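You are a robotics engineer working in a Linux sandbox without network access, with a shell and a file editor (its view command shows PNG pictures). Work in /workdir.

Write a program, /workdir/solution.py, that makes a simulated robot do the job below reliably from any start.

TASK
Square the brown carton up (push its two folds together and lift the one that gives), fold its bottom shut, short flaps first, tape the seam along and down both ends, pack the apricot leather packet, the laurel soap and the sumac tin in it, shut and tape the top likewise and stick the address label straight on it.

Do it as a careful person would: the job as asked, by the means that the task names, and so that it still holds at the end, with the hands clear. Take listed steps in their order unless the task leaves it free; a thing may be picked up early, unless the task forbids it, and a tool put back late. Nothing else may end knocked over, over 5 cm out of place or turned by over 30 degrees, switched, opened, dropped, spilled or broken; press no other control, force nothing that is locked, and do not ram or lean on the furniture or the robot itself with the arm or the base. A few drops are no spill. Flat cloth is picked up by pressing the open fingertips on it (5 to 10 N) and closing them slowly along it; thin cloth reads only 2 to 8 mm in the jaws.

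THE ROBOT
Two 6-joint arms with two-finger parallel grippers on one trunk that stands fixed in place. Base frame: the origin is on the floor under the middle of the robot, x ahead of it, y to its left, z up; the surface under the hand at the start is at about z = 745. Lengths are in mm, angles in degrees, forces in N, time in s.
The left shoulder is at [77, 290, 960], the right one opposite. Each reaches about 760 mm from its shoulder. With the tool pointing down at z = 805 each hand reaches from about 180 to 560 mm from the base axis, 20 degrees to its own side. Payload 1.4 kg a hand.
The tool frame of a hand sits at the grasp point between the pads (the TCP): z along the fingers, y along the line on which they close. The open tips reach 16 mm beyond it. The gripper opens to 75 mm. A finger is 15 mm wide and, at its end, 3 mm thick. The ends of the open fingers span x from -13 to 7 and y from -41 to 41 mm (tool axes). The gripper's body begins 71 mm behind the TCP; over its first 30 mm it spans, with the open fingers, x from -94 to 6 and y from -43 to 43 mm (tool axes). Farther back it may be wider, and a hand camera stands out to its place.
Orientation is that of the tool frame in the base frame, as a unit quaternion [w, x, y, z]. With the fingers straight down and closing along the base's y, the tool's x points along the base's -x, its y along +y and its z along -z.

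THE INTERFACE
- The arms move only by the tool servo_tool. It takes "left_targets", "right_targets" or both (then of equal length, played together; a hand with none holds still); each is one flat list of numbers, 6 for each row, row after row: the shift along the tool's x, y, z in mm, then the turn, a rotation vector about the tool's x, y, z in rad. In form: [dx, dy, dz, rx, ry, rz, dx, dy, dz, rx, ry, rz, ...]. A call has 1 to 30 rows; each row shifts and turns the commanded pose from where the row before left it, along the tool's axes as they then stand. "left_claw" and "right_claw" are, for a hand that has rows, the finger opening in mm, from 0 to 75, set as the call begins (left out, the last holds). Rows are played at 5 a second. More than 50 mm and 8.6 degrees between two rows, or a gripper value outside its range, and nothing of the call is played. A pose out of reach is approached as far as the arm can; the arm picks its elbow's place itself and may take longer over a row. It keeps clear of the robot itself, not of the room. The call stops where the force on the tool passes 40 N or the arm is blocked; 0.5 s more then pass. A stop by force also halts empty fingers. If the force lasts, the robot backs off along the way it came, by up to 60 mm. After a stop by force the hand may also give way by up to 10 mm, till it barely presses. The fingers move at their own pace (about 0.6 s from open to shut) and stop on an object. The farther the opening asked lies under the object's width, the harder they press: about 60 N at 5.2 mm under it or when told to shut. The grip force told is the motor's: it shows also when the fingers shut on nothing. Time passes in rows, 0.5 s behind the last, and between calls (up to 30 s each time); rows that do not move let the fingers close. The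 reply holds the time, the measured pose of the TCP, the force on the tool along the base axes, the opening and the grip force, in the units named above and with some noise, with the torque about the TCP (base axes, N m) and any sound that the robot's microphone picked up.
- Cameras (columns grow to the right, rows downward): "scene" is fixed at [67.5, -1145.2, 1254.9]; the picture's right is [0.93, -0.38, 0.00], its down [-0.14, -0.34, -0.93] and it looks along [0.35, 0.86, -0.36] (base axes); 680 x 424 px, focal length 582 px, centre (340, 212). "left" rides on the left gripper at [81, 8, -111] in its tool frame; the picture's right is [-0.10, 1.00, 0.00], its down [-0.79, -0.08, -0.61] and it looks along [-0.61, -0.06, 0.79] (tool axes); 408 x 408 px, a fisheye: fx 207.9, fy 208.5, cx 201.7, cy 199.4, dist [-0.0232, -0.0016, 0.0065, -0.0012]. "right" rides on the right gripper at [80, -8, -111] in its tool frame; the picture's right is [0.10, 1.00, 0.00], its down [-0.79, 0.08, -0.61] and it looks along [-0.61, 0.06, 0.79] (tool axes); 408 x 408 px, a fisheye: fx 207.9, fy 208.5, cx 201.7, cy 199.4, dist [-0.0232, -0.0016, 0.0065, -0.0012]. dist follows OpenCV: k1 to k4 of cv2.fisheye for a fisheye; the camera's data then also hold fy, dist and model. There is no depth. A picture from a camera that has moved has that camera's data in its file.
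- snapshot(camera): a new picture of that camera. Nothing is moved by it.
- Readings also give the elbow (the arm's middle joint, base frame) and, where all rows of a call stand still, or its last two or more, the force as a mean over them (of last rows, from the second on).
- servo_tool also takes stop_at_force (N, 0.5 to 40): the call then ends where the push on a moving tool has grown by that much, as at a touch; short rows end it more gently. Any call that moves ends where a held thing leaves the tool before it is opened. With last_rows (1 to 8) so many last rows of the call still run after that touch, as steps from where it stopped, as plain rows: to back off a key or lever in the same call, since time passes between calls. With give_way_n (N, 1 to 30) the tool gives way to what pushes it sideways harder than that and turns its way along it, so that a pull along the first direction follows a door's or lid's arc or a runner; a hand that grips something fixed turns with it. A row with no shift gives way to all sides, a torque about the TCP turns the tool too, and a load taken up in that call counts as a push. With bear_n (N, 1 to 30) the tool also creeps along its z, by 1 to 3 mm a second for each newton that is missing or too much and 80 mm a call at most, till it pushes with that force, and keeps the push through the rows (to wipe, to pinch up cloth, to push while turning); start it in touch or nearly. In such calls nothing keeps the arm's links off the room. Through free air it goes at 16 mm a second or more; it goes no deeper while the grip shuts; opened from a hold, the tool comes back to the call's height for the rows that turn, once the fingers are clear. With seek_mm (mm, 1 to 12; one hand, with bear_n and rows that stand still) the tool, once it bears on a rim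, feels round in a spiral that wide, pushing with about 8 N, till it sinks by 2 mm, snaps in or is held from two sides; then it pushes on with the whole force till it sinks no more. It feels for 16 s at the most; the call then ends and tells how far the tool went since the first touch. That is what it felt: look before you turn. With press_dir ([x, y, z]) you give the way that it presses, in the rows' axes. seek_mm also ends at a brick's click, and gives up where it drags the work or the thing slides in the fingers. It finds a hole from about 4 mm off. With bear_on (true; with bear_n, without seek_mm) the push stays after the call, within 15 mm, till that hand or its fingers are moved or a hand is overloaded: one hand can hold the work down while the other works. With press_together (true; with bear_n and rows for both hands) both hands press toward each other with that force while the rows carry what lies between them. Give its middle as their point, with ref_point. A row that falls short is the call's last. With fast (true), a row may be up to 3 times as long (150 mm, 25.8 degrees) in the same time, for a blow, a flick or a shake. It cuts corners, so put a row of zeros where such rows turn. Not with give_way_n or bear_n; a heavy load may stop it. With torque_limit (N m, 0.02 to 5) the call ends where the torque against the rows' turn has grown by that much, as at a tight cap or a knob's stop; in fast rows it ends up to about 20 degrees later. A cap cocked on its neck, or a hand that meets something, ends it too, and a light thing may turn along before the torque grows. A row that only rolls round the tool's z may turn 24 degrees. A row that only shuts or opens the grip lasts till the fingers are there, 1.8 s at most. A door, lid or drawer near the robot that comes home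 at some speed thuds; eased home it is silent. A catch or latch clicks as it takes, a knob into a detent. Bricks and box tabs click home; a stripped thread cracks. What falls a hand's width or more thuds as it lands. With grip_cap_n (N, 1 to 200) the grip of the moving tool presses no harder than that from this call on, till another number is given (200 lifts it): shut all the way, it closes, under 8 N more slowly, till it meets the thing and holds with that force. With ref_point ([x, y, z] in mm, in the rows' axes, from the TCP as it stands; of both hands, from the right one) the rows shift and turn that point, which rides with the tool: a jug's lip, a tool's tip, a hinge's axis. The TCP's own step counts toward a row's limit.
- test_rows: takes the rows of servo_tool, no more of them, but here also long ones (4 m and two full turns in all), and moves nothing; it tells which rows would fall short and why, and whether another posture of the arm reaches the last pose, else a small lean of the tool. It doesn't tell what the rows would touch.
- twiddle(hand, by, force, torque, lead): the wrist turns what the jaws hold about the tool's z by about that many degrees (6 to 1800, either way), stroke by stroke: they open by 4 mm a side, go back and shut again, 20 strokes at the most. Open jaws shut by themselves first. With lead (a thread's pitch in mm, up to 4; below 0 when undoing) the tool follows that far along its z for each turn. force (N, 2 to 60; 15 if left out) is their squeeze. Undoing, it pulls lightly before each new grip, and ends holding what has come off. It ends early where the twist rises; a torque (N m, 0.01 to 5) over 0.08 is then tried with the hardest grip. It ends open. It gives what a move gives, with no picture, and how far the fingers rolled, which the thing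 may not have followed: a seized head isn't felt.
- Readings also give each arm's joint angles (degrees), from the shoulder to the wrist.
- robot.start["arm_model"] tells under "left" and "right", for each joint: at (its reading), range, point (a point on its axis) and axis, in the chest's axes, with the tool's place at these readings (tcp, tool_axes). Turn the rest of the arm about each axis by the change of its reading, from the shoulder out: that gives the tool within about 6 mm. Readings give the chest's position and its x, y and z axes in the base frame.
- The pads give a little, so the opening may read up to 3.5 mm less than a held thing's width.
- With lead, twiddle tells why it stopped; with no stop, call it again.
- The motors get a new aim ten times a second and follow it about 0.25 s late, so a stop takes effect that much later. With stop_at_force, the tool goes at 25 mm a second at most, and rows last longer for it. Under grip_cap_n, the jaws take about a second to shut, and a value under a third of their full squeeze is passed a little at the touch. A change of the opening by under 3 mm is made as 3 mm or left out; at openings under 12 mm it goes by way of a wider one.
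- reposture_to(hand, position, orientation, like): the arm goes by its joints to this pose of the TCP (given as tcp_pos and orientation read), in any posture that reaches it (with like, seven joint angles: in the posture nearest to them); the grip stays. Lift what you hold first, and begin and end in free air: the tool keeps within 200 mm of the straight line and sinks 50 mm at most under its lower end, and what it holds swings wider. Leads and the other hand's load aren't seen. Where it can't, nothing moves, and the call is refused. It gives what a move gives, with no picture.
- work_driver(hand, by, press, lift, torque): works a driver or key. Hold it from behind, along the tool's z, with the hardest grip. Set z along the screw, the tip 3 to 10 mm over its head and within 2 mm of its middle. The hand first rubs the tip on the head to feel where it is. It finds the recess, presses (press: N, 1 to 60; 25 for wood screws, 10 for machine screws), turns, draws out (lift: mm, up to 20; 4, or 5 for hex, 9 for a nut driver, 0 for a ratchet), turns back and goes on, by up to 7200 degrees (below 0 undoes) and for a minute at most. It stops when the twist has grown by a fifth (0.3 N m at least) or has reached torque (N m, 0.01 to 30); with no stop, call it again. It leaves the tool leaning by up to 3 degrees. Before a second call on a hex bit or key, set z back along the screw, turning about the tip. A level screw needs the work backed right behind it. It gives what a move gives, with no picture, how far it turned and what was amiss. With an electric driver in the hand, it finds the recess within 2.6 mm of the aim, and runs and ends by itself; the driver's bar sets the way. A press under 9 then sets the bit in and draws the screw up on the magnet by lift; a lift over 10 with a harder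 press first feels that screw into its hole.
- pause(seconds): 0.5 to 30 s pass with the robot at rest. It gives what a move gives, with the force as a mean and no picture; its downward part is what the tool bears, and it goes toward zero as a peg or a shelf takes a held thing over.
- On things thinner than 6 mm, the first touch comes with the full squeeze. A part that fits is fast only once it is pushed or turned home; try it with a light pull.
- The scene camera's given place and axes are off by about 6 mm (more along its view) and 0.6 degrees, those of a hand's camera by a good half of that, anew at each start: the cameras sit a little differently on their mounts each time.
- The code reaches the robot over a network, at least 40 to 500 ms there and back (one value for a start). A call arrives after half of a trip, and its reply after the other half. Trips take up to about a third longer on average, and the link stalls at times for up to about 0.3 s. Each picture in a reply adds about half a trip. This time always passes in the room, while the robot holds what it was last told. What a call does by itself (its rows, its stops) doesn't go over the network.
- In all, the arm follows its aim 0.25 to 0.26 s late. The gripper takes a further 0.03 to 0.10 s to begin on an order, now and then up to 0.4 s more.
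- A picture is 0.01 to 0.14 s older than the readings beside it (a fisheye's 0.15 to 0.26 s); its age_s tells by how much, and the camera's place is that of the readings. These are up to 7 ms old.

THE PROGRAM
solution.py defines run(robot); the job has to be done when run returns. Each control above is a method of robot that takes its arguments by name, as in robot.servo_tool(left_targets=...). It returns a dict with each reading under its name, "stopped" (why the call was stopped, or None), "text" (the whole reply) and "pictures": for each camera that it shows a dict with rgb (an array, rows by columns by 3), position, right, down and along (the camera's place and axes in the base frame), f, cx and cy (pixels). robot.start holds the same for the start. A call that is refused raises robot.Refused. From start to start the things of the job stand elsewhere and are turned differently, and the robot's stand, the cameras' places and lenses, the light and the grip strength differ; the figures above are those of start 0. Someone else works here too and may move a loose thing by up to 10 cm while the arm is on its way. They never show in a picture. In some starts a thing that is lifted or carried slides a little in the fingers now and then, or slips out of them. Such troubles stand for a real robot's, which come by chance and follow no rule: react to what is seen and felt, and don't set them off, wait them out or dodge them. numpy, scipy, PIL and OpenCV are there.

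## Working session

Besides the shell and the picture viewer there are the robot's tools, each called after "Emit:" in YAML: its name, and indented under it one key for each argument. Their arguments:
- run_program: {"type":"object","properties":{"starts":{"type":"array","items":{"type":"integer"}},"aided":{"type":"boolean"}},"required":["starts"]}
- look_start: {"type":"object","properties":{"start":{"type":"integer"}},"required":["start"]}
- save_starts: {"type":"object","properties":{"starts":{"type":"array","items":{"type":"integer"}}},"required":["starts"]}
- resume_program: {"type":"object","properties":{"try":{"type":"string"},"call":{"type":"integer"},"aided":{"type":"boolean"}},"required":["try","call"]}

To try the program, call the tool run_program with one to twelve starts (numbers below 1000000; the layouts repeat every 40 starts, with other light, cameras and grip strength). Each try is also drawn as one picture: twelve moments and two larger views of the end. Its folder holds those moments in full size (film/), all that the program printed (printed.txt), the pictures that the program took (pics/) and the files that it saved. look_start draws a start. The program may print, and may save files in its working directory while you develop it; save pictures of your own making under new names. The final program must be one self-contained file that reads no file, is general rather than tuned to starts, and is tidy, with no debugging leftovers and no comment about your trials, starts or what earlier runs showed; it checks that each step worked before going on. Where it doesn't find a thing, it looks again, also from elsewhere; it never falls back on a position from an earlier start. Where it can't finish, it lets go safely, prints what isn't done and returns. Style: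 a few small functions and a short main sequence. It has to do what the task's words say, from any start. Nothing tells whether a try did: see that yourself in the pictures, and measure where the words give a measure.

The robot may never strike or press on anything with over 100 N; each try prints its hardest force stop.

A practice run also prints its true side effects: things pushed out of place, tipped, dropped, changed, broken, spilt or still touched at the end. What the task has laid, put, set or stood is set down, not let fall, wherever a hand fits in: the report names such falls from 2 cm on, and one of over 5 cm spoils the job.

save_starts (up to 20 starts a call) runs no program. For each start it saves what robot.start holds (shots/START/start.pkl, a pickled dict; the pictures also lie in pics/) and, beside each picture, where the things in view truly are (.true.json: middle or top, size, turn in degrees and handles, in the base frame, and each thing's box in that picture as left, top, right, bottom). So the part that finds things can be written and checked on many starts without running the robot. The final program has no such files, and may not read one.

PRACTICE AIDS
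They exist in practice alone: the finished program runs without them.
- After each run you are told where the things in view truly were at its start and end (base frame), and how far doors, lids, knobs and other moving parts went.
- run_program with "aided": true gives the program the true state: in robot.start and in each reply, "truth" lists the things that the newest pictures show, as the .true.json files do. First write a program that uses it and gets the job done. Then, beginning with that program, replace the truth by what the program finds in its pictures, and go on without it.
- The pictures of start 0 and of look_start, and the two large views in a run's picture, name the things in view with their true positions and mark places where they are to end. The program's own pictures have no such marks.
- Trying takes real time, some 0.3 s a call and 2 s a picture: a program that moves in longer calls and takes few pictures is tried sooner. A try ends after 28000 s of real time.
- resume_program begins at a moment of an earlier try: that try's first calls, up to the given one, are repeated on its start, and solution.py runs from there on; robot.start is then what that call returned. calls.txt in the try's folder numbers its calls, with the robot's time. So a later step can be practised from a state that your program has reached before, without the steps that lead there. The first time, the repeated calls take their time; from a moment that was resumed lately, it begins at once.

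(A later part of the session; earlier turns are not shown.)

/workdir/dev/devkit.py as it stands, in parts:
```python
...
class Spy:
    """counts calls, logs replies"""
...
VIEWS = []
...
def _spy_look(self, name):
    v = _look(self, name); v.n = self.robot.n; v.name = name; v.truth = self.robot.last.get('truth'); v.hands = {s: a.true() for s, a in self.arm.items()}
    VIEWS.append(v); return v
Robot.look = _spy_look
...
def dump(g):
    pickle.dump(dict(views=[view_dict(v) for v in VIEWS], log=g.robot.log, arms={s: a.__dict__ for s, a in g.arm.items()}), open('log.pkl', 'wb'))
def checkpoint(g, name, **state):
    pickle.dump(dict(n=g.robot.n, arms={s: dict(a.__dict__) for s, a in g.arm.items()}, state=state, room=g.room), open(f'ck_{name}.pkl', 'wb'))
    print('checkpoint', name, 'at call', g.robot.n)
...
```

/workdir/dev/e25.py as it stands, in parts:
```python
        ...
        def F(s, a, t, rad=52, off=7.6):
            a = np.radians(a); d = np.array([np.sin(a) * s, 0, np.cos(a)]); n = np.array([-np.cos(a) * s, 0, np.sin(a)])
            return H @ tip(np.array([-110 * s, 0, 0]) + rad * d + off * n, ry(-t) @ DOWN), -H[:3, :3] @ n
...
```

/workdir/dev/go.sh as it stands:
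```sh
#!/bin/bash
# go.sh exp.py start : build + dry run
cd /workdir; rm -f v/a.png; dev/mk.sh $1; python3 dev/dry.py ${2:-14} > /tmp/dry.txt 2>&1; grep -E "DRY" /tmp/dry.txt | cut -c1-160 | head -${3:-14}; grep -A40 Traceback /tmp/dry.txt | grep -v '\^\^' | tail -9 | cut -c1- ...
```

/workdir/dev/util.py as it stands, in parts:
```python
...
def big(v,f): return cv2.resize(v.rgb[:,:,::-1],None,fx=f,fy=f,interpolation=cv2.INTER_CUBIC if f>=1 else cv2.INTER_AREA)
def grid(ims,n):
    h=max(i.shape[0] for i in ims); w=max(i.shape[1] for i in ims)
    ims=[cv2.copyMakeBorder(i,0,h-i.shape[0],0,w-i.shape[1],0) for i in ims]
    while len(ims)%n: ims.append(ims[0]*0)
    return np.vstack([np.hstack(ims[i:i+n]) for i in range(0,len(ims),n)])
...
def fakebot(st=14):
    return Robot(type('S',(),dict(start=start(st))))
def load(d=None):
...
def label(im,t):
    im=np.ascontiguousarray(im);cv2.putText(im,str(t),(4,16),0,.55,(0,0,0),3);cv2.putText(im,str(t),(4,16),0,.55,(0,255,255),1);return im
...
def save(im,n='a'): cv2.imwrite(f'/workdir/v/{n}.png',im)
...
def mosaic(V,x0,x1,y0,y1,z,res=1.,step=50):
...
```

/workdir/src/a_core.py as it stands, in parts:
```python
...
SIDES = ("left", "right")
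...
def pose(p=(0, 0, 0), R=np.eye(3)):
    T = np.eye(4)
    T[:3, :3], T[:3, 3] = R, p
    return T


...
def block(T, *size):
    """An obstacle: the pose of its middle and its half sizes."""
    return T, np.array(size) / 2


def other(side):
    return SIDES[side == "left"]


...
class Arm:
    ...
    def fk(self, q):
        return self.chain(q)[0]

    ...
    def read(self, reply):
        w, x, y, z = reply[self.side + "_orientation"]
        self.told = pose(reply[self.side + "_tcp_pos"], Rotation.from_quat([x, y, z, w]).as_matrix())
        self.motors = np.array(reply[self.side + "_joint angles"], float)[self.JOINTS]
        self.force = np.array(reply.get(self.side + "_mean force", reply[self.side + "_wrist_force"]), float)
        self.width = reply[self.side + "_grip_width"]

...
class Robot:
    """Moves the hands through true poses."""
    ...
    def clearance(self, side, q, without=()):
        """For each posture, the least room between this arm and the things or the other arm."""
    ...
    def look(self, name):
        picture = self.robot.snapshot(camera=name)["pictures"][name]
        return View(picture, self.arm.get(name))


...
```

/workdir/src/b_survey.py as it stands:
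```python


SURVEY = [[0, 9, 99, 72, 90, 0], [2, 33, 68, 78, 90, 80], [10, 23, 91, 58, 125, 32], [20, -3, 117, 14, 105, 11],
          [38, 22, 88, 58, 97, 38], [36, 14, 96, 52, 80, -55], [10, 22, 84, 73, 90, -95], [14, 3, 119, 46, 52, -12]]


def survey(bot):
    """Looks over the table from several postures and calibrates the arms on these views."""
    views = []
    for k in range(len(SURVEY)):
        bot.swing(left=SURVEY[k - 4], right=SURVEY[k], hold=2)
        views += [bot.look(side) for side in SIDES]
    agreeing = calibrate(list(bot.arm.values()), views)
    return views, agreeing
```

```bash
cd /workdir/dev; cat ba3.py; echo ======; cat ba4.py | head -60; cat mk.sh
```

```text
from util import *
import time
np.set_printoptions(precision=2)
def prep():
    V0,_,_=load('023'); V1,arms,_=load('027')
    V=[v for v in V0 if v.arm]+V1[:-4]
    for v in V:
        v.arm=arms[v.arm.side]; m=v.q.copy()
        for _ in range(4): m=v.q-v.arm.sag(m)
        v.motors=m
        if not hasattr(v,'sense'): v.sense=np.zeros(6)
        F,p,dirs=v.arm.chain(m)
        centres=np.array([(p[1]+p[2])/2,(p[2]+p[3])/2,p[4],p[5],at(F,[-44,0,-100])]); w=np.outer([1.5,1,.45,.4,.6],-9.81e-3*UP)
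        v.tq=np.array([np.cross(centres[max(j-1,0):]-p[j],w[max(j-1,0):]).sum(0)@dirs[j] for j in range(6)])
    t=time.time(); M=matched_rays(V); print(len(M[0]),time.time()-t)
    pickle.dump((M,[dict(side=v.arm.side,m=v.motors,tq=v.tq,sense=v.sense,on=v.on_tool) for v in V],{s:a.__dict__ for s,a in arms.items()}),open('../v/m27.pkl','wb'))
if not os.path.exists('../v/m27.pkl'): prep()
(I,J,A,B),V,arms=pickle.load(open('../v/m27.pkl','rb'))
H=np.array([v['side']=='right' for v in V]);Q=np.array([v['m'] for v in V]);TQ=np.array([v['tq'] for v in V]);SE=np.array([v['sense'] for v in V]);ON=np.array([v['on'] for v in V])
rng=np.random.default_rng(0); o=rng.permutation(len(I)); cnt={}; sel=[]
for g in o:
    k=(I[g],J[g]); cnt[k]=cnt.get(k,0)+1
    if cnt[k]<=8: sel.append(g)
I,J,A,B=I[sel],J[sel],A[sel],B[sel]
def fkv(a,Q,geo):
    T=np.tile(a['chest'],(len(Q),1,1))
    for i in range(6):
        ax=unit(a['axis'][i]+np.radians(geo[i,:3])); pt=a['point'][i]+geo[i,3:]
        R=Rotation.from_rotvec(np.radians(Q[:,i]-a['zero'][i])[:,None]*ax).as_matrix();S=np.tile(np.eye(4),(len(Q),1,1));S[:,:3,:3]=R;S[:,:3,3]=pt-R@pt;T=T@S
    return T@a['tool']
MID=np.array([15,20,100,40,90,0.])
def fit(terms,quiet=False):
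    pri=dict(off=np.tile([1,.5,.5,2,2,4.],(2,1)),mount=np.tile([.3,.3,.3,3,3,6.],(2,1)),**terms)
    keys=list(pri); sp=np.concatenate([np.ravel(pri[k]) for k in keys])
    def unpack(x):
        out={};i=0
        for k in keys: n=np.size(pri[k]); out[k]=(x*sp)[i:i+n].reshape(np.shape(pri[k])); i+=n
        return out
    def res(x):
        p=unpack(x); T=np.zeros((len(V),4,4)); z=np.zeros((2,6))
        for k,s in enumerate(SIDES):
            m=H==k; d=np.radians(Q[m]-MID); get=lambda n:np.broadcast_to(p.get(n,z),(2,6))[k]
            dq=p['off'][k]+(Arm.FLEX+get('flex'))*TQ[m]+(Arm.PLAY+get('play'))*np.tanh(TQ[m]/.08)+get('gain')*np.sin(d)+get('cos')*(np.cos(d)-1)+get('sense')*SE[m]+get('s2')*np.sin(2*d)+get('c2')*np.cos(2*d)
            T[m]=(pose(arms[s]['point'][0]+[0,0,960])@nudged(np.eye(4),p['base'][k])@pose(-arms[s]['point'][0]-[0,0,960]) if 'base' in p else np.eye(4))@fkv(arms[s],Q[m]+dq,p['geo'][k] if 'geo' in p else np.zeros((6,6)))@ON[m]@nudged(np.eye(4),p['mount'][k])
        ra,rb=np.einsum('nij,nj->ni',T[I,:3,:3],A),np.einsum('nij,nj->ni',T[J,:3,:3],B)
        na,nb=(np.cross(T[J,:3,3]-T[I,:3,3],r) for r in (ra,rb))
        return 208*(na*rb).sum(1)/np.sqrt((na**2).sum(1)+(nb**2).sum(1))
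    x=np.zeros(len(sp)); E=np.eye(len(x))
    for scale in (12,6,3,2,1,1,.6,.6,.6,.4):
        r=res(x); Jm=np.column_stack([(res(x+1e-3*e)-r)/1e-3 for e in E]); step=0*x
        for _ in range(6):
            w=1/(1+((r+Jm@step)/scale)**2)/(2*scale)**2; step=-np.linalg.solve(Jm.T*w@Jm+E,Jm.T*w@r+x)
        x+=step
    r=res(x); p=unpack(x); print(list(terms),len(r),'cost',np.log(1+(r/.5)**2).clip(0,4).sum().round(),'in',(abs(r)<1).sum(),(abs(r)<.4).sum())
    if not quiet:
        for k in p: print('  ',k,*np.atleast_2d(p[k]))
    return p,r
======
from ba3 import *
o=np.ones((2,6)); base=np.tile([1,1,.01,8,8,8.],(2,1)); fl=np.array([.1,.1,.1,.5,1,2])
fit(dict(base=base))
fit(dict(sense=o*.5))
fit(dict(base=base,sense=o*.5,play=o*.5,flex=o*fl))
fit(dict(base=base,sense=o*.5,play=o*.5,flex=o*fl,gain=o*2,cos=o*2),True)
p,r=fit(dict(sense=o*.5,play=o*.5,flex=o*fl,geo=np.tile([.5,.5,.5,3,3,3],(2,6,1))),True); print(p['geo'])
k=abs(r)<1; print('cross',(H[I]!=H[J])[k].sum(),k.sum())
#!/bin/bash
# mk.sh exp.py : solution.py = src + devkit + experiment
cd /workdir; cat src/[a-y]_*.py dev/devkit.py "$@" > solution.py
```

```bash
cd /workdir/dev; time python3 ba4.py 2>&1 | cut -c1-200; cat > t4.py <<'E'
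from util import *
V,arms,_=load('023')
save(grid([label(big(v,.5),i) for i,v in enumerate([v for v in V if v.arm][:16])],8)); 
m=mosaic(V[:16],100,850,-750,750,745,1.3,100); save(np.vstack([cv2.imread('../v/a.png')[:,:1154] if 0 else cv2.resize(cv2.imread('../v/a.png'),(1154,288)),np.ascontiguousarray(np.rot90(m))]))
E
python3 t4.py
```

```text
['base'] 17074 cost 28878.0 in 10187 6517
   off [ 1.19  0.32  0.03 -0.51  2.68  3.71] [ 0.25 -0.4   0.7   2.94  1.91 -2.94]
   mount [-0.03  0.03  0.   -0.27  0.3  -2.8 ] [-0.19  0.05  0.02 -0.56  2.05  2.77]
   base [-0.15 -0.01 -0.   -5.74 -3.2   2.99] [-0.34  0.01  0.    5.75  3.2  -2.99]
['sense'] 17074 cost 28247.0 in 10361 7000
   off [ 2.38  0.01 -0.57  0.14  2.65  3.75] [-0.5   0.15  0.34  2.84  1.93 -2.9 ]
   mount [-0.01  0.02 -0.01 -0.22  0.68 -3.32] [-0.24  0.09  0.03 -0.86  1.88  2.58]
   sense [-0.11  0.02  0.01  0.    0.02 -0.03] [-0.14 -0.02  0.08  0.08 -0.03 -0.04]
['base', 'sense', 'play', 'flex'] 17074 cost 27714.0 in 10500 7371
   off [ 1.15  0.26 -0.02 -0.9   2.67  3.72] [ 0.29  0.17  0.13  2.84  1.92 -2.93]
   mount [-0.05  0.03 -0.   -0.31  0.47 -3.9 ] [-0.19  0.07  0.   -0.71  2.11  1.94]
   base [-0.08  0.04 -0.   -5.24 -1.99  2.63] [-0.35 -0.04  0.    5.25  1.99 -2.62]
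   sense [-0.11 -0.   -0.    0.    0.   -0.03] [-0.14 -0.01  0.06  0.06 -0.03 -0.03]
   play [ 0.    0.26 -0.02  0.46 -0.03 -0.  ] [0.   0.17 0.13 0.08 0.04 0.01]
   flex [ 0.   -0.01 -0.05 -0.05 -0.14 -0.  ] [ 0.   -0.03 -0.03 -0.03 -0.37  0.01]
['base', 'sense', 'play', 'flex', 'gain', 'cos'] 17074 cost 27621.0 in 10499 7463
['sense', 'play', 'flex', 'geo'] 17074 cost 27576.0 in 10520 7468
[[[-0.09 -0.02  0.   -1.41  0.23  0.  ]
  [-0.01  0.01 -0.15 -1.45  1.24  1.47]
  [ 0.01 -0.01 -0.11 -0.47  0.4   2.08]
  [ 0.   -0.   -0.15  1.31 -1.11  0.45]
  [-0.06 -0.07 -0.05 -0.61 -0.72  0.23]
  [-0.01 -0.03  0.    0.72 -1.4   0.02]]

 [[ 0.02  0.33 -0.    1.07  0.64 -0.  ]
  [ 0.13  0.06 -0.34  1.13  0.5  -3.06]
  [ 0.09  0.04 -0.3  -0.26 -0.13 -1.45]
  [ 0.01  0.   -0.32  0.46  0.22  0.48]
  [-0.07  0.14  0.16 -0.53  1.17 -1.26]
  [-0.1  -0.09 -0.   -0.6   0.66  0.  ]]]
cross 4119 10520
real	0m17.772s
user	0m25.074s
sys	0m0.136s
```

View /workdir/v/a.png

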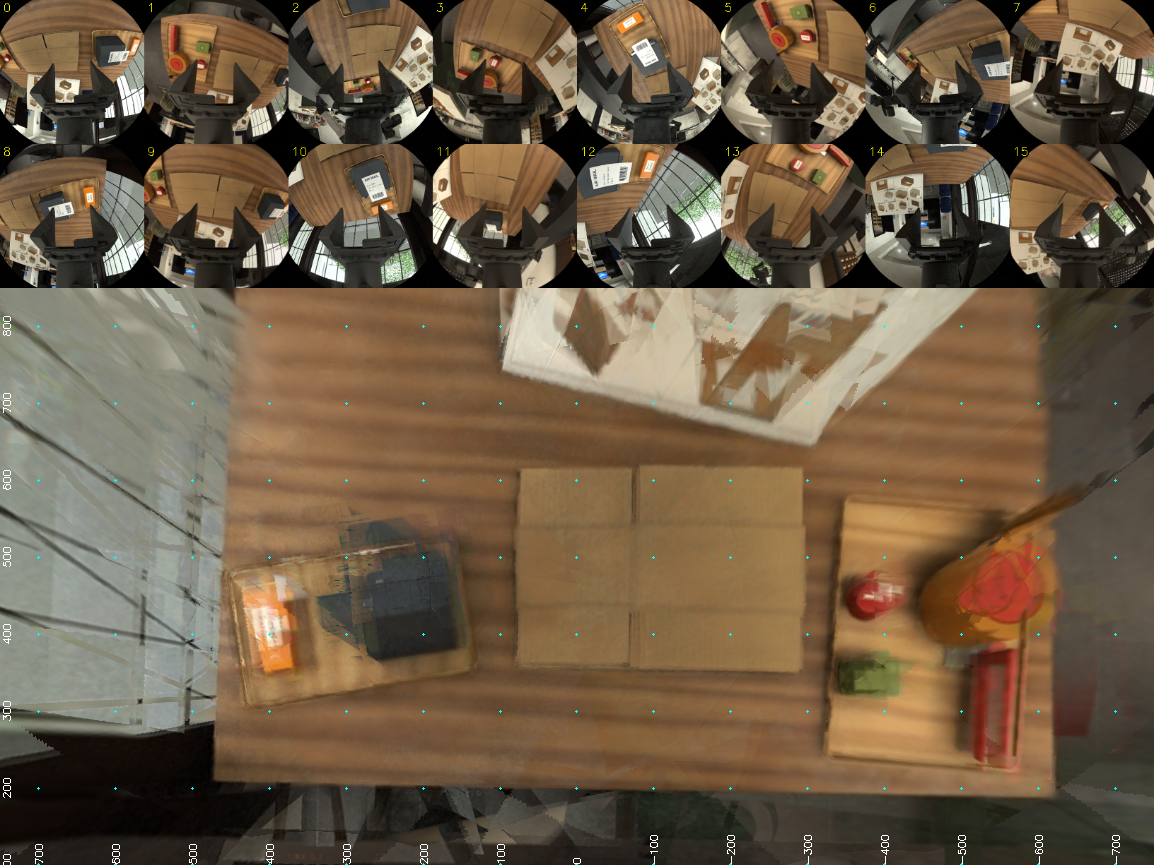

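```bash
cd /workdir/dev; cat > t5.py <<'E'
from util import *
g=fakebot(14)
g.room['things']=[block(pose([450,0,800]),600,1400,90)]; g.room['card']=[block(pose([750,0,900]),280,900,320)]; g.room['door']=[block(pose([400,620,1000]),1000,200,1000)]
S=[[0,9,99,72,90,0],[2,33,68,78,90,80],[10,23,91,58,125,32],[5,0,112,26,135,80],[20,-3,117,14,105,11],[-8,12,104,44,90,-20],[38,22,88,58,97,38],[36,14,96,52,80,-55],[25,8,98,42,50,-80],[10,22,84,73,90,-95],[14,3,119,46,52,-12],[30,30,72,66,112,-20]]
for off in range(12):
    worst=[];prev={s:g.arm[s].zero for s in SIDES}
    for k in range(12):
        to=dict(left=np.array(S[k-off],float),right=np.array(S[k],float)); w=999
        for t in np.linspace(0,1,8):
            for s in SIDES: g.arm[s].q=prev[s]+(to[s]-prev[s])*t
            w=min(w,*[g.clearance(s,g.arm[s].q)[0] for s in SIDES])
        worst.append(round(w)); prev=to
    print(off,worst)
for q in S:
    a=g.arm['left'];F=a.fk(np.array(q,float)); print(q,F[:3,3].round(),F[:3,2].round(1),[round(g.clearance(s,np.array(q,float),(other(s),))[0]) for s in SIDES])
E
python3 t5.py
```

```text
0 [101, 67, 58, 58, 89, 60, -19, -19, 6, 51, 51, 51]
1 [95, 74, 58, 58, 58, 60, 60, 18, 17, 48, 51, 51]
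2 [51, 51, 58, 58, 58, 58, 60, 60, 23, 23, 51, 51]
3 [93, 51, 51, 58, 67, 58, 58, 71, 60, 60, 51, 51]
4 [101, 74, 51, 51, 89, 60, 58, 58, 83, 60, 51, 51]
5 [83, 74, 58, 51, 51, 60, 60, 58, 58, 89, 51, 37]
6 [71, 71, 58, 58, 51, 51, 60, 67, 58, 58, 51, 51]
7 [60, 60, 58, 58, 89, 51, 51, 56, 67, 58, 51, 51]
8 [101, 60, 58, 58, 83, 60, 51, 51, 78, 67, 51, 51]
9 [90, 74, 58, 58, 71, 60, 60, 51, 51, 69, 51, 51]
10 [58, 58, 58, 58, 60, 60, 34, 34, 51, 51, 51, 51]
11 [67, 58, 58, 58, 60, 60, 19, 17, 48, 51, 51, 51]
[0, 9, 99, 72, 90, 0] [329. 300. 962.] [ 0. -0. -1.] [101, 101]
[2, 33, 68, 78, 90, 80] [470. 242. 953.] [ 0. -0. -1.] [67, 74]
[10, 23, 91, 58, 125, 32] [433. 311. 932.] [ 0.2  0.5 -0.8] [58, 58]
[5, 0, 112, 26, 135, 80] [ 479.  350. 1018.] [ 0.5  0.7 -0.5] [90, 90]
[20, -3, 117, 14, 105, 11] [461. 191. 999.] [ 0.8 -0.  -0.6] [132, 132]
[-8, 12, 104, 44, 90, -20] [419. 365. 925.] [ 0.3  0.  -0.9] [60, 60]
[38, 22, 88, 58, 97, 38] [360.  57. 933.] [ 0.2 -0.  -1. ] [71, 71]
[36, 14, 96, 52, 80, -55] [376.  78. 949.] [ 0.1 -0.3 -0.9] [83, 83]
[25, 8, 98, 42, 50, -80] [ 413.   54. 1013.] [ 0.1 -0.8 -0.6] [137, 137]
[10, 22, 84, 73, 90, -95] [441. 277. 955.] [ 0. -0. -1.] [93, 93]
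[14, 3, 119, 46, 52, -12] [304. 141. 930.] [ 0.  -0.6 -0.8] [51, 51]
[30, 30, 72, 66, 112, -20] [453. 161. 970.] [ 0.4  0.2 -0.9] [95, 95]
```

```bash
cd /workdir; python3 - <<'E'
s=open('src/b_survey.py').read()
a=s.index('SURVEY ='); b=s.index('def survey')
s=s[:a]+'''SURVEY = [[0, 9, 99, 72, 90, 0], [2, 33, 68, 78, 90, 80], [10, 23, 91, 58, 125, 32], [5, 0, 112, 26, 135, 80],
          [20, -3, 117, 14, 105, 11], [-8, 12, 104, 44, 90, -20], [38, 22, 88, 58, 97, 38], [36, 14, 96, 52, 80, -55],
          [25, 8, 98, 42, 50, -80], [10, 22, 84, 73, 90, -95], [14, 3, 119, 46, 52, -12], [30, 30, 72, 66, 112, -20]]


'''+s[b:]
open('src/b_survey.py','w').write(s)
d=open('dev/devkit.py').read()
d=d.replace("    VIEWS.append(v); return v","    if v.arm: v.motors, v.sense, v.aim = v.arm.motors, v.arm.sense, v.arm.aim\n    VIEWS.append(v); return v")
open('dev/devkit.py','w').write(d)
E
cat > dev/e26.py <<'E'
def run(robot):
    g = Robot(Spy(robot))
    try:
        views, n = survey(g); g.look('scene'); checkpoint(g, 'survey')
    finally: dump(g)
E
dev/go.sh dev/e26.py 9
```

```text
built
```

Emit:
run_program:
  starts: [0,1,5,8,9,11,14,18,21,33,35,37]
  aided: true

```text
start 0: the program ran to its end; ended at 58 s after 37 calls; force stops 0; side effects: none; picture: runs/043_start0/film.png
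truly, at the start (base frame, mm): apricot leather packet middle [465.0, 384.0, 760.0], turned -177.0 degrees; brown carton inside top [351.0, -27.0, 823.0], turned -79.0 degrees; laurel soap middle [343.0, -368.0, 766.0], turned -74.0 degrees; sumac tin middle [440.0, -346.0, 763.0], turned -78.0 degrees; address label middle [473.0, 246.0, 825.0], turned -177.0 degrees; brown carton back bottom flap middle [337.0, -183.0, 756.0], turned to 0.0 degrees (shut 90.0, open 0.0); brown carton right bottom flap middle [348.0, -216.0, 749.0], turned to -0.0 degrees (shut 90.0, open 0.0); brown carton left bottom flap middle [305.0, 0.0, 753.0], turned to 0.0 degrees (shut 90.0, open 0.0); brown carton left wall middle [393.0, 17.0, 753.0], turned to 2.0 degrees (shut 90.0, open 0.0); brown carton back wall middle [429.0, -164.0, 756.0], turned to 178.0 degrees (shut 90.0, open 0.0); label feeder middle [475.0, 213.0, 787.0], turned -177.0 degrees; brown carton front bottom flap middle [308.0, -36.0, 747.0], turned to 0.0 degrees (shut 90.0, open 0.0); brown carton right wall middle [436.0, -199.0, 749.0], turned to 2.0 degrees (shut 90.0, open 0.0); brown carton left top flap middle [481.0, 35.0, 753.0], turned to 0.0 degrees (shut 90.0, open 0.0); brown carton back top flap middle [521.0, -146.0, 756.0], turned to 0.0 degrees (shut 90.0, open 0.0); brown carton right top flap middle [524.0, -181.0, 749.0], turned to -0.0 degrees (shut 90.0, open 0.0)
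truly, at the end (base frame, mm): brown carton middle [400.0, -17.0, 747.0], turned -79.0 degrees; apricot leather packet middle [465.0, 384.0, 760.0], turned -177.0 degrees; brown carton inside top [351.0, -27.0, 823.0], turned -79.0 degrees; laurel soap middle [343.0, -368.0, 766.0], turned -74.0 degrees; sumac tin middle [440.0, -346.0, 763.0], turned -78.0 degrees; address label middle [473.0, 246.0, 825.0], turned -177.0 degrees; brown carton left wall middle [393.0, 17.0, 753.0], turned to 2.0 degrees (shut 90.0, open 0.0); brown carton back wall middle [429.0, -164.0, 756.0], turned to 178.0 degrees (shut 90.0, open 0.0); brown carton right wall middle [436.0, -199.0, 749.0], turned to 2.0 degrees (shut 90.0, open 0.0); brown carton back top flap middle [521.0, -146.0, 756.0], turned to 0.0 degrees (shut 90.0, open 0.0); brown carton left bottom flap middle [305.0, 0.0, 753.0], turned to 0.0 degrees (shut 90.0, open 0.0); brown carton right top flap middle [524.0, -181.0, 749.0], turned to -0.0 degrees (shut 90.0, open 0.0); brown carton left top flap middle [481.0, 35.0, 753.0], turned to 0.0 degrees (shut 90.0, open 0.0); label feeder middle [475.0, 213.0, 787.0], turned -177.0 degrees; brown carton back bottom flap middle [337.0, -183.0, 756.0], turned to 0.0 degrees (shut 90.0, open 0.0); brown carton front bottom flap middle [308.0, -36.0, 747.0], turned to 0.0 degrees (shut 90.0, open 0.0)
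truly, parts that move: brown carton back bottom flap turns from 90 (shut) to 0 (open) degrees: 0 at the start, 0 to 0 on the way, 0 at the end; brown carton right bottom flap turns from 90 (shut) to 0 (open) degrees: -0 at the start, -0 to -0 on the way, -0 at the end; brown carton left bottom flap turns from 90 (shut) to 0 (open) degrees: 0 at the start, 0 to 0 on the way, 0 at the end; brown carton left wall turns from 90 (shut) to 0 (open) degrees: 2 at the start, 2 to 2 on the way, 2 at the end; brown carton back wall turns from 90 (shut) to 0 (open) degrees: 178 at the start, 178 to 178 on the way, 178 at the end; brown carton front bottom flap turns from 90 (shut) to 0 (open) degrees: 0 at the start, 0 to 0 on the way, 0 at the end; brown carton right wall turns from 90 (shut) to 0 (open) degrees: 2 at the start, 2 to 2 on the way, 2 at the end; brown carton left top flap turns from 90 (shut) to 0 (open) degrees: 0 at the start, 0 to 0 on the way, 0 at the end
checkpoint survey at call 37

start 1: the program ran to its end; ended at 51 s after 37 calls; force stops 0; side effects: none; picture: runs/043_start1/film.png
truly, at the start (base frame, mm): apricot leather packet middle [505.0, 384.0, 760.0], turned 69.0 degrees; brown carton inside top [400.0, 102.0, 823.0], turned -90.0 degrees; laurel soap middle [369.0, -213.0, 766.0], turned -82.0 degrees; sumac tin middle [468.0, -204.0, 763.0], turned -86.0 degrees; address label middle [376.0, 433.0, 825.0], turned 69.0 degrees; label feeder middle [345.0, 445.0, 787.0], turned 69.0 degrees; brown carton back bottom flap middle [356.0, -48.0, 756.0], turned to 0.0 degrees (shut 90.0, open 0.0); brown carton right bottom flap middle [360.0, -83.0, 749.0], turned to -0.0 degrees (shut 90.0, open 0.0); brown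 carton back wall middle [450.0, -48.0, 756.0], turned to 178.0 degrees (shut 90.0, open 0.0); brown carton right wall middle [450.0, -83.0, 749.0], turned to 2.0 degrees (shut 90.0, open 0.0); brown carton front bottom flap middle [356.0, 102.0, 747.0], turned to 0.0 degrees (shut 90.0, open 0.0); label tray middle [416.0, 418.0, 751.0], turned 69.0 degrees; brown carton left bottom flap middle [360.0, 137.0, 753.0], turned to 0.0 degrees (shut 90.0, open 0.0); brown carton left wall middle [450.0, 137.0, 753.0], turned to 2.0 degrees (shut 90.0, open 0.0); brown carton back top flap middle [544.0, -48.0, 756.0], turned to 0.0 degrees (shut 90.0, open 0.0); tape gun tray middle [440.0, -291.0, 751.0], turned -86.0 degrees
truly, at the end (base frame, mm): brown carton middle [450.0, 102.0, 747.0], turned -90.0 degrees; apricot leather packet middle [505.0, 384.0, 760.0], turned 69.0 degrees; brown carton inside top [400.0, 102.0, 823.0], turned -90.0 degrees; laurel soap middle [369.0, -213.0, 766.0], turned -82.0 degrees; sumac tin middle [468.0, -204.0, 763.0], turned -86.0 degrees; address label middle [376.0, 433.0, 825.0], turned 69.0 degrees; brown carton left bottom flap middle [360.0, 137.0, 753.0], turned to 0.0 degrees (shut 90.0, open 0.0); brown carton front bottom flap middle [356.0, 102.0, 747.0], turned to 0.0 degrees (shut 90.0, open 0.0); brown carton left wall middle [450.0, 137.0, 753.0], turned to 2.0 degrees (shut 90.0, open 0.0); brown carton back bottom flap middle [356.0, -48.0, 756.0], turned to 0.0 degrees (shut 90.0, open 0.0); brown carton right wall middle [450.0, -83.0, 749.0], turned to 2.0 degrees (shut 90.0, open 0.0); brown carton back wall middle [450.0, -48.0, 756.0], turned to 178.0 degrees (shut 90.0, open 0.0); brown carton right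 bottom flap middle [360.0, -83.0, 749.0], turned to -0.0 degrees (shut 90.0, open 0.0); brown carton back top flap middle [544.0, -48.0, 756.0], turned to 0.0 degrees (shut 90.0, open 0.0); brown carton left top flap middle [540.0, 137.0, 753.0], turned to 0.0 degrees (shut 90.0, open 0.0); red tape gun middle [441.0, -336.0, 779.0], turned 4.0 degrees
truly, parts that move: brown carton back bottom flap turns from 90 (shut) to 0 (open) degrees: 0 at the start, 0 to 0 on the way, 0 at the end; brown carton right bottom flap turns from 90 (shut) to 0 (open) degrees: -0 at the start, -0 to -0 on the way, -0 at the end; brown carton back wall turns from 90 (shut) to 0 (open) degrees: 178 at the start, 178 to 178 on the way, 178 at the end; brown carton right wall turns from 90 (shut) to 0 (open) degrees: 2 at the start, 2 to 2 on the way, 2 at the end; brown carton front bottom flap turns from 90 (shut) to 0 (open) degrees: 0 at the start, 0 to 0 on the way, 0 at the end; brown carton left bottom flap turns from 90 (shut) to 0 (open) degrees: 0 at the start, 0 to 0 on the way, 0 at the end; brown carton left wall turns from 90 (shut) to 0 (open) degrees: 2 at the start, 2 to 2 on the way, 2 at the end; brown carton back top flap turns from 90 (shut) to 0 (open) degrees: 0 at the start, 0 to 0 on the way, 0 at the end
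checkpoint survey at call 37

start 5: the program ran to its end; ended at 53 s after 37 calls; force stops 0; side effects: none; picture: runs/043_start5/film.png
truly, at the start (base frame, mm): brown carton middle [450.0, -47.0, 747.0], turned -82.0 degrees; apricot leather packet middle [489.0, 293.0, 760.0], turned -98.0 degrees; brown carton inside top [400.0, -54.0, 823.0], turned -82.0 degrees; laurel soap middle [362.0, -362.0, 766.0], turned -88.0 degrees; sumac tin middle [462.0, -364.0, 763.0], turned -92.0 degrees; address label middle [625.0, 275.0, 825.0], turned -98.0 degrees; brown carton back bottom flap middle [377.0, -209.0, 756.0], turned to 0.0 degrees (shut 90.0, open 0.0); brown carton front bottom flap middle [357.0, -60.0, 747.0], turned to 0.0 degrees (shut 90.0, open 0.0); brown carton left bottom flap middle [356.0, -25.0, 753.0], turned to 0.0 degrees (shut 90.0, open 0.0); brown carton right bottom flap middle [386.0, -243.0, 749.0], turned to -0.0 degrees (shut 90.0, open 0.0); brown carton back wall middle [470.0, -196.0, 756.0], turned to 178.0 degrees (shut 90.0, open 0.0); brown carton left wall middle [445.0, -12.0, 753.0], turned to 2.0 degrees (shut 90.0, open 0.0); brown carton right wall middle [475.0, -231.0, 749.0], turned to 2.0 degrees (shut 90.0, open 0.0); balcony door left sash middle [589.0, 541.0, 1107.0], slid to 0.0 (shut 0.0, open 600.0); brown carton back top flap middle [563.0, -183.0, 756.0], turned to 0.0 degrees (shut 90.0, open 0.0); brown carton front top flap middle [542.0, -34.0, 747.0], turned to 0.0 degrees (shut 90.0, open 0.0)
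truly, at the end (base frame, mm): brown carton middle [450.0, -47.0, 747.0], turned -82.0 degrees; apricot leather packet middle [489.0, 293.0, 760.0], turned -98.0 degrees; brown carton inside top [400.0, -54.0, 823.0], turned -82.0 degrees; laurel soap middle [362.0, -362.0, 766.0], turned -88.0 degrees; sumac tin middle [462.0, -364.0, 763.0], turned -92.0 degrees; address label middle [625.0, 275.0, 825.0], turned -98.0 degrees; brown carton back wall middle [470.0, -196.0, 756.0], turned to 178.0 degrees (shut 90.0, open 0.0); brown carton left bottom flap middle [356.0, -25.0, 753.0], turned to 0.0 degrees (shut 90.0, open 0.0); brown carton left wall middle [445.0, -12.0, 753.0], turned to 2.0 degrees (shut 90.0, open 0.0); brown carton back bottom flap middle [377.0, -209.0, 756.0], turned to 0.0 degrees (shut 90.0, open 0.0); brown carton right wall middle [475.0, -231.0, 749.0], turned to 2.0 degrees (shut 90.0, open 0.0); brown carton back top flap middle [563.0, -183.0, 756.0], turned to 0.0 degrees (shut 90.0, open 0.0); brown carton front bottom flap middle [357.0, -60.0, 747.0], turned to 0.0 degrees (shut 90.0, open 0.0); brown carton right bottom flap middle [386.0, -243.0, 749.0], turned to -0.0 degrees (shut 90.0, open 0.0); brown carton right top flap middle [564.0, -218.0, 749.0], turned to -0.0 degrees (shut 90.0, open 0.0); brown carton left top flap middle [534.0, 0.0, 753.0], turned to 0.0 degrees (shut 90.0, open 0.0)
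truly, parts that move: brown carton back bottom flap turns from 90 (shut) to 0 (open) degrees: 0 at the start, 0 to 0 on the way, 0 at the end; brown carton front bottom flap turns from 90 (shut) to 0 (open) degrees: 0 at the start, 0 to 0 on the way, 0 at the end; brown carton left bottom flap turns from 90 (shut) to 0 (open) degrees: 0 at the start, 0 to 0 on the way, 0 at the end; brown carton right bottom flap turns from 90 (shut) to 0 (open) degrees: -0 at the start, -0 to -0 on the way, -0 at the end; brown carton back wall turns from 90 (shut) to 0 (open) degrees: 178 at the start, 178 to 178 on the way, 178 at the end; brown carton left wall turns from 90 (shut) to 0 (open) degrees: 2 at the start, 2 to 2 on the way, 2 at the end; brown carton right wall turns from 90 (shut) to 0 (open) degrees: 2 at the start, 2 to 2 on the way, 2 at the end; balcony door left sash slides from 0 (shut) to 600 (open) mm: 0 at the start, 0 to 0 on the way, 0 at the end
checkpoint survey at call 37

start 8: the program ran to its end; ended at 57 s after 37 calls; force stops 0; side effects: none; picture: runs/043_start8/film.png
truly, at the start (base frame, mm): apricot leather packet middle [429.0, 305.0, 760.0], turned 84.0 degrees; brown carton inside top [348.0, -10.0, 823.0], turned -77.0 degrees; laurel soap middle [475.0, -489.0, 766.0], turned 117.0 degrees; sumac tin middle [383.0, -529.0, 763.0], turned 113.0 degrees; address label middle [291.0, 319.0, 825.0], turned 84.0 degrees; brown carton left bottom flap middle [301.0, 15.0, 753.0], turned to 0.0 degrees (shut 90.0, open 0.0); red tape gun middle [367.0, -395.0, 779.0], turned -157.0 degrees; brown carton front bottom flap middle [305.0, -20.0, 747.0], turned to 0.0 degrees (shut 90.0, open 0.0); brown carton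 left wall middle [388.0, 36.0, 753.0], turned to 2.0 degrees (shut 90.0, open 0.0); tape gun tray middle [383.0, -437.0, 751.0], turned 113.0 degrees; brown carton left top flap middle [476.0, 57.0, 753.0], turned to 0.0 degrees (shut 90.0, open 0.0); label feeder middle [259.0, 322.0, 787.0], turned 84.0 degrees; brown carton back bottom flap middle [340.0, -166.0, 756.0], turned to 0.0 degrees (shut 90.0, open 0.0); label tray middle [334.0, 314.0, 751.0], turned 84.0 degrees; brown carton back wall middle [431.0, -144.0, 756.0], turned to 178.0 degrees (shut 90.0, open 0.0); brown carton right bottom flap middle [352.0, -199.0, 749.0], turned to -0.0 degrees (shut 90.0, open 0.0)
truly, at the end (base frame, mm): brown carton middle [397.0, 2.0, 747.0], turned -77.0 degrees; apricot leather packet middle [429.0, 305.0, 760.0], turned 84.0 degrees; brown carton inside top [348.0, -10.0, 823.0], turned -77.0 degrees; laurel soap middle [475.0, -489.0, 766.0], turned 117.0 degrees; sumac tin middle [383.0, -529.0, 763.0], turned 113.0 degrees; address label middle [291.0, 319.0, 825.0], turned 84.0 degrees; brown carton left wall middle [388.0, 36.0, 753.0], turned to 2.0 degrees (shut 90.0, open 0.0); brown carton left bottom flap middle [301.0, 15.0, 753.0], turned to 0.0 degrees (shut 90.0, open 0.0); brown carton left top flap middle [476.0, 57.0, 753.0], turned to 0.0 degrees (shut 90.0, open 0.0); brown carton back wall middle [431.0, -144.0, 756.0], turned to 178.0 degrees (shut 90.0, open 0.0); brown carton right wall middle [439.0, -178.0, 749.0], turned to 2.0 degrees (shut 90.0, open 0.0); brown carton back top flap middle [522.0, -122.0, 756.0], turned to 0.0 degrees (shut 90.0, open 0.0); brown carton front bottom flap middle [305.0, -20.0, 747.0], turned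 to 0.0 degrees (shut 90.0, open 0.0); brown carton front top flap middle [488.0, 23.0, 747.0], turned to 0.0 degrees (shut 90.0, open 0.0); brown carton right top flap middle [527.0, -157.0, 749.0], turned to -0.0 degrees (shut 90.0, open 0.0); brown carton back bottom flap middle [340.0, -166.0, 756.0], turned to 0.0 degrees (shut 90.0, open 0.0)
truly, parts that move: brown carton left bottom flap turns from 90 (shut) to 0 (open) degrees: 0 at the start, 0 to 0 on the way, 0 at the end; brown carton front bottom flap turns from 90 (shut) to 0 (open) degrees: 0 at the start, 0 to 0 on the way, 0 at the end; brown carton left wall turns from 90 (shut) to 0 (open) degrees: 2 at the start, 2 to 2 on the way, 2 at the end; brown carton left top flap turns from 90 (shut) to 0 (open) degrees: 0 at the start, 0 to 0 on the way, 0 at the end; brown carton back bottom flap turns from 90 (shut) to 0 (open) degrees: 0 at the start, 0 to 0 on the way, 0 at the end; brown carton back wall turns from 90 (shut) to 0 (open) degrees: 178 at the start, 178 to 178 on the way, 178 at the end; brown carton right bottom flap turns from 90 (shut) to 0 (open) degrees: -0 at the start, -0 to -0 on the way, -0 at the end; brown carton right wall turns from 90 (shut) to 0 (open) degrees: 2 at the start, 2 to 2 on the way, 2 at the end
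checkpoint survey at call 37

start 9: the program ran to its end; ended at 58 s after 37 calls; force stops 0; side effects: none; picture: runs/043_start9/film.png
truly, at the start (base frame, mm): apricot leather packet middle [500.0, 423.0, 760.0], turned -72.0 degrees; brown carton inside top [479.0, 140.0, 823.0], turned -89.0 degrees; laurel soap middle [572.0, -366.0, 766.0], turned 92.0 degrees; sumac tin middle [472.0, -364.0, 763.0], turned 88.0 degrees; address label middle [631.0, 465.0, 825.0], turned -72.0 degrees; brown carton left bottom flap middle [438.0, 174.0, 753.0], turned to 0.0 degrees (shut 90.0, open 0.0); brown carton front bottom flap middle [435.0, 139.0, 747.0], turned to 0.0 degrees (shut 90.0, open 0.0); brown carton back bottom flap middle [439.0, -11.0, 756.0], turned to 0.0 degrees (shut 90.0, open 0.0); brown carton left wall middle [528.0, 176.0, 753.0], turned to 2.0 degrees (shut 90.0, open 0.0); red tape gun middle [513.0, -236.0, 779.0], turned 178.0 degrees; tape gun tray middle [510.0, -280.0, 751.0], turned 88.0 degrees; brown carton right bottom flap middle [443.0, -46.0, 749.0], turned to -0.0 degrees (shut 90.0, open 0.0); brown carton back wall middle [532.0, -9.0, 756.0], turned to 178.0 degrees (shut 90.0, open 0.0); brown carton right wall middle [533.0, -44.0, 749.0], turned to 2.0 degrees (shut 90.0, open 0.0); brown carton left top flap middle [618.0, 178.0, 753.0], turned to 0.0 degrees (shut 90.0, open 0.0)
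truly, at the end (base frame, mm): apricot leather packet middle [500.0, 423.0, 760.0], turned -72.0 degrees; brown carton inside top [479.0, 140.0, 823.0], turned -89.0 degrees; laurel soap middle [572.0, -366.0, 766.0], turned 92.0 degrees; sumac tin middle [472.0, -364.0, 763.0], turned 88.0 degrees; address label middle [631.0, 465.0, 825.0], turned -72.0 degrees; red tape gun middle [513.0, -236.0, 779.0], turned 178.0 degrees; brown carton back bottom flap middle [439.0, -11.0, 756.0], turned to 0.0 degrees (shut 90.0, open 0.0); brown carton front bottom flap middle [435.0, 139.0, 747.0], turned to 0.0 degrees (shut 90.0, open 0.0); brown carton left bottom flap middle [438.0, 174.0, 753.0], turned to 0.0 degrees (shut 90.0, open 0.0); brown carton right bottom flap middle [443.0, -46.0, 749.0], turned to -0.0 degrees (shut 90.0, open 0.0); tape gun tray middle [510.0, -280.0, 751.0], turned 88.0 degrees; brown carton right wall middle [533.0, -44.0, 749.0], turned to 2.0 degrees (shut 90.0, open 0.0); brown carton back wall middle [532.0, -9.0, 756.0], turned to 178.0 degrees (shut 90.0, open 0.0); brown carton left wall middle [528.0, 176.0, 753.0], turned to 2.0 degrees (shut 90.0, open 0.0); brown carton right top flap middle [623.0, -42.0, 749.0], turned to -0.0 degrees (shut 90.0, open 0.0); brown carton back top flap middle [626.0, -7.0, 756.0], turned to 0.0 degrees (shut 90.0, open 0.0)
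truly, parts that move: brown carton left bottom flap turns from 90 (shut) to 0 (open) degrees: 0 at the start, 0 to 0 on the way, 0 at the end; brown carton front bottom flap turns from 90 (shut) to 0 (open) degrees: 0 at the start, 0 to 0 on the way, 0 at the end; brown carton back bottom flap turns from 90 (shut) to 0 (open) degrees: 0 at the start, 0 to 0 on the way, 0 at the end; brown carton left wall turns from 90 (shut) to 0 (open) degrees: 2 at the start, 2 to 2 on the way, 2 at the end; brown carton right bottom flap turns from 90 (shut) to 0 (open) degrees: -0 at the start, -0 to -0 on the way, -0 at the end; brown carton back wall turns from 90 (shut) to 0 (open) degrees: 178 at the start, 178 to 178 on the way, 178 at the end; brown carton right wall turns from 90 (shut) to 0 (open) degrees: 2 at the start, 2 to 2 on the way, 2 at the end; brown carton left top flap turns from 90 (shut) to 0 (open) degrees: 0 at the start, 0 to 0 on the way, 0 at the end
checkpoint survey at call 37

start 11: the program ran to its end; ended at 49 s after 37 calls; force stops 0; side effects: none; picture: runs/043_start11/film.png
truly, at the start (base frame, mm): apricot leather packet middle [543.0, 440.0, 760.0], turned -94.0 degrees; brown carton inside top [406.0, 134.0, 823.0], turned -103.0 degrees; laurel soap middle [522.0, -385.0, 766.0], turned 78.0 degrees; sumac tin middle [425.0, -359.0, 763.0], turned 74.0 degrees; address label middle [680.0, 429.0, 825.0], turned -94.0 degrees; red tape gun middle [495.0, -245.0, 779.0], turned 164.0 degrees; tape gun tray middle [482.0, -287.0, 751.0], turned 74.0 degrees; brown carton left bottom flap middle [375.0, 177.0, 753.0], turned to 0.0 degrees (shut 90.0, open 0.0)
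truly, at the end (base frame, mm): brown carton middle [454.0, 123.0, 747.0], turned -103.0 degrees; apricot leather packet middle [543.0, 440.0, 760.0], turned -94.0 degrees; brown carton inside top [406.0, 134.0, 823.0], turned -103.0 degrees; laurel soap middle [522.0, -385.0, 766.0], turned 78.0 degrees; sumac tin middle [425.0, -359.0, 763.0], turned 74.0 degrees; address label middle [680.0, 429.0, 825.0], turned -94.0 degrees; red tape gun middle [495.0, -245.0, 779.0], turned 164.0 degrees; brown carton front bottom flap middle [363.0, 144.0, 747.0], turned to 0.0 degrees (shut 90.0, open 0.0); brown carton back bottom flap middle [329.0, -2.0, 756.0], turned to 0.0 degrees (shut 90.0, open 0.0); brown carton left bottom flap middle [375.0, 177.0, 753.0], turned to 0.0 degrees (shut 90.0, open 0.0); brown carton back wall middle [420.0, -23.0, 756.0], turned to 178.0 degrees (shut 90.0, open 0.0); brown carton left wall middle [462.0, 157.0, 753.0], turned to 2.0 degrees (shut 90.0, open 0.0); brown carton right bottom flap middle [325.0, -37.0, 749.0], turned to -0.0 degrees (shut 90.0, open 0.0); brown carton right top flap middle [500.0, -78.0, 749.0], turned to -0.0 degrees (shut 90.0, open 0.0); tape gun tray middle [482.0, -287.0, 751.0], turned 74.0 degrees; brown carton back top flap middle [512.0, -45.0, 756.0], turned to 0.0 degrees (shut 90.0, open 0.0)
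truly, parts that move: brown carton left bottom flap turns from 90 (shut) to 0 (open) degrees: 0 at the start, 0 to 0 on the way, 0 at the end; brown carton back wall turns from 90 (shut) to 0 (open) degrees: 178 at the start, 178 to 178 on the way, 178 at the end; brown carton back bottom flap turns from 90 (shut) to 0 (open) degrees: 0 at the start, 0 to 0 on the way, 0 at the end; brown carton left wall turns from 90 (shut) to 0 (open) degrees: 2 at the start, 2 to 2 on the way, 2 at the end; brown carton front bottom flap turns from 90 (shut) to 0 (open) degrees: 0 at the start, 0 to 0 on the way, 0 at the end; brown carton back top flap turns from 90 (shut) to 0 (open) degrees: 0 at the start, 0 to 0 on the way, 0 at the end; brown carton right bottom flap turns from 90 (shut) to 0 (open) degrees: -0 at the start, -0 to -0 on the way, -0 at the end; brown carton front top flap turns from 90 (shut) to 0 (open) degrees: 0 at the start, 0 to 0 on the way, 0 at the end
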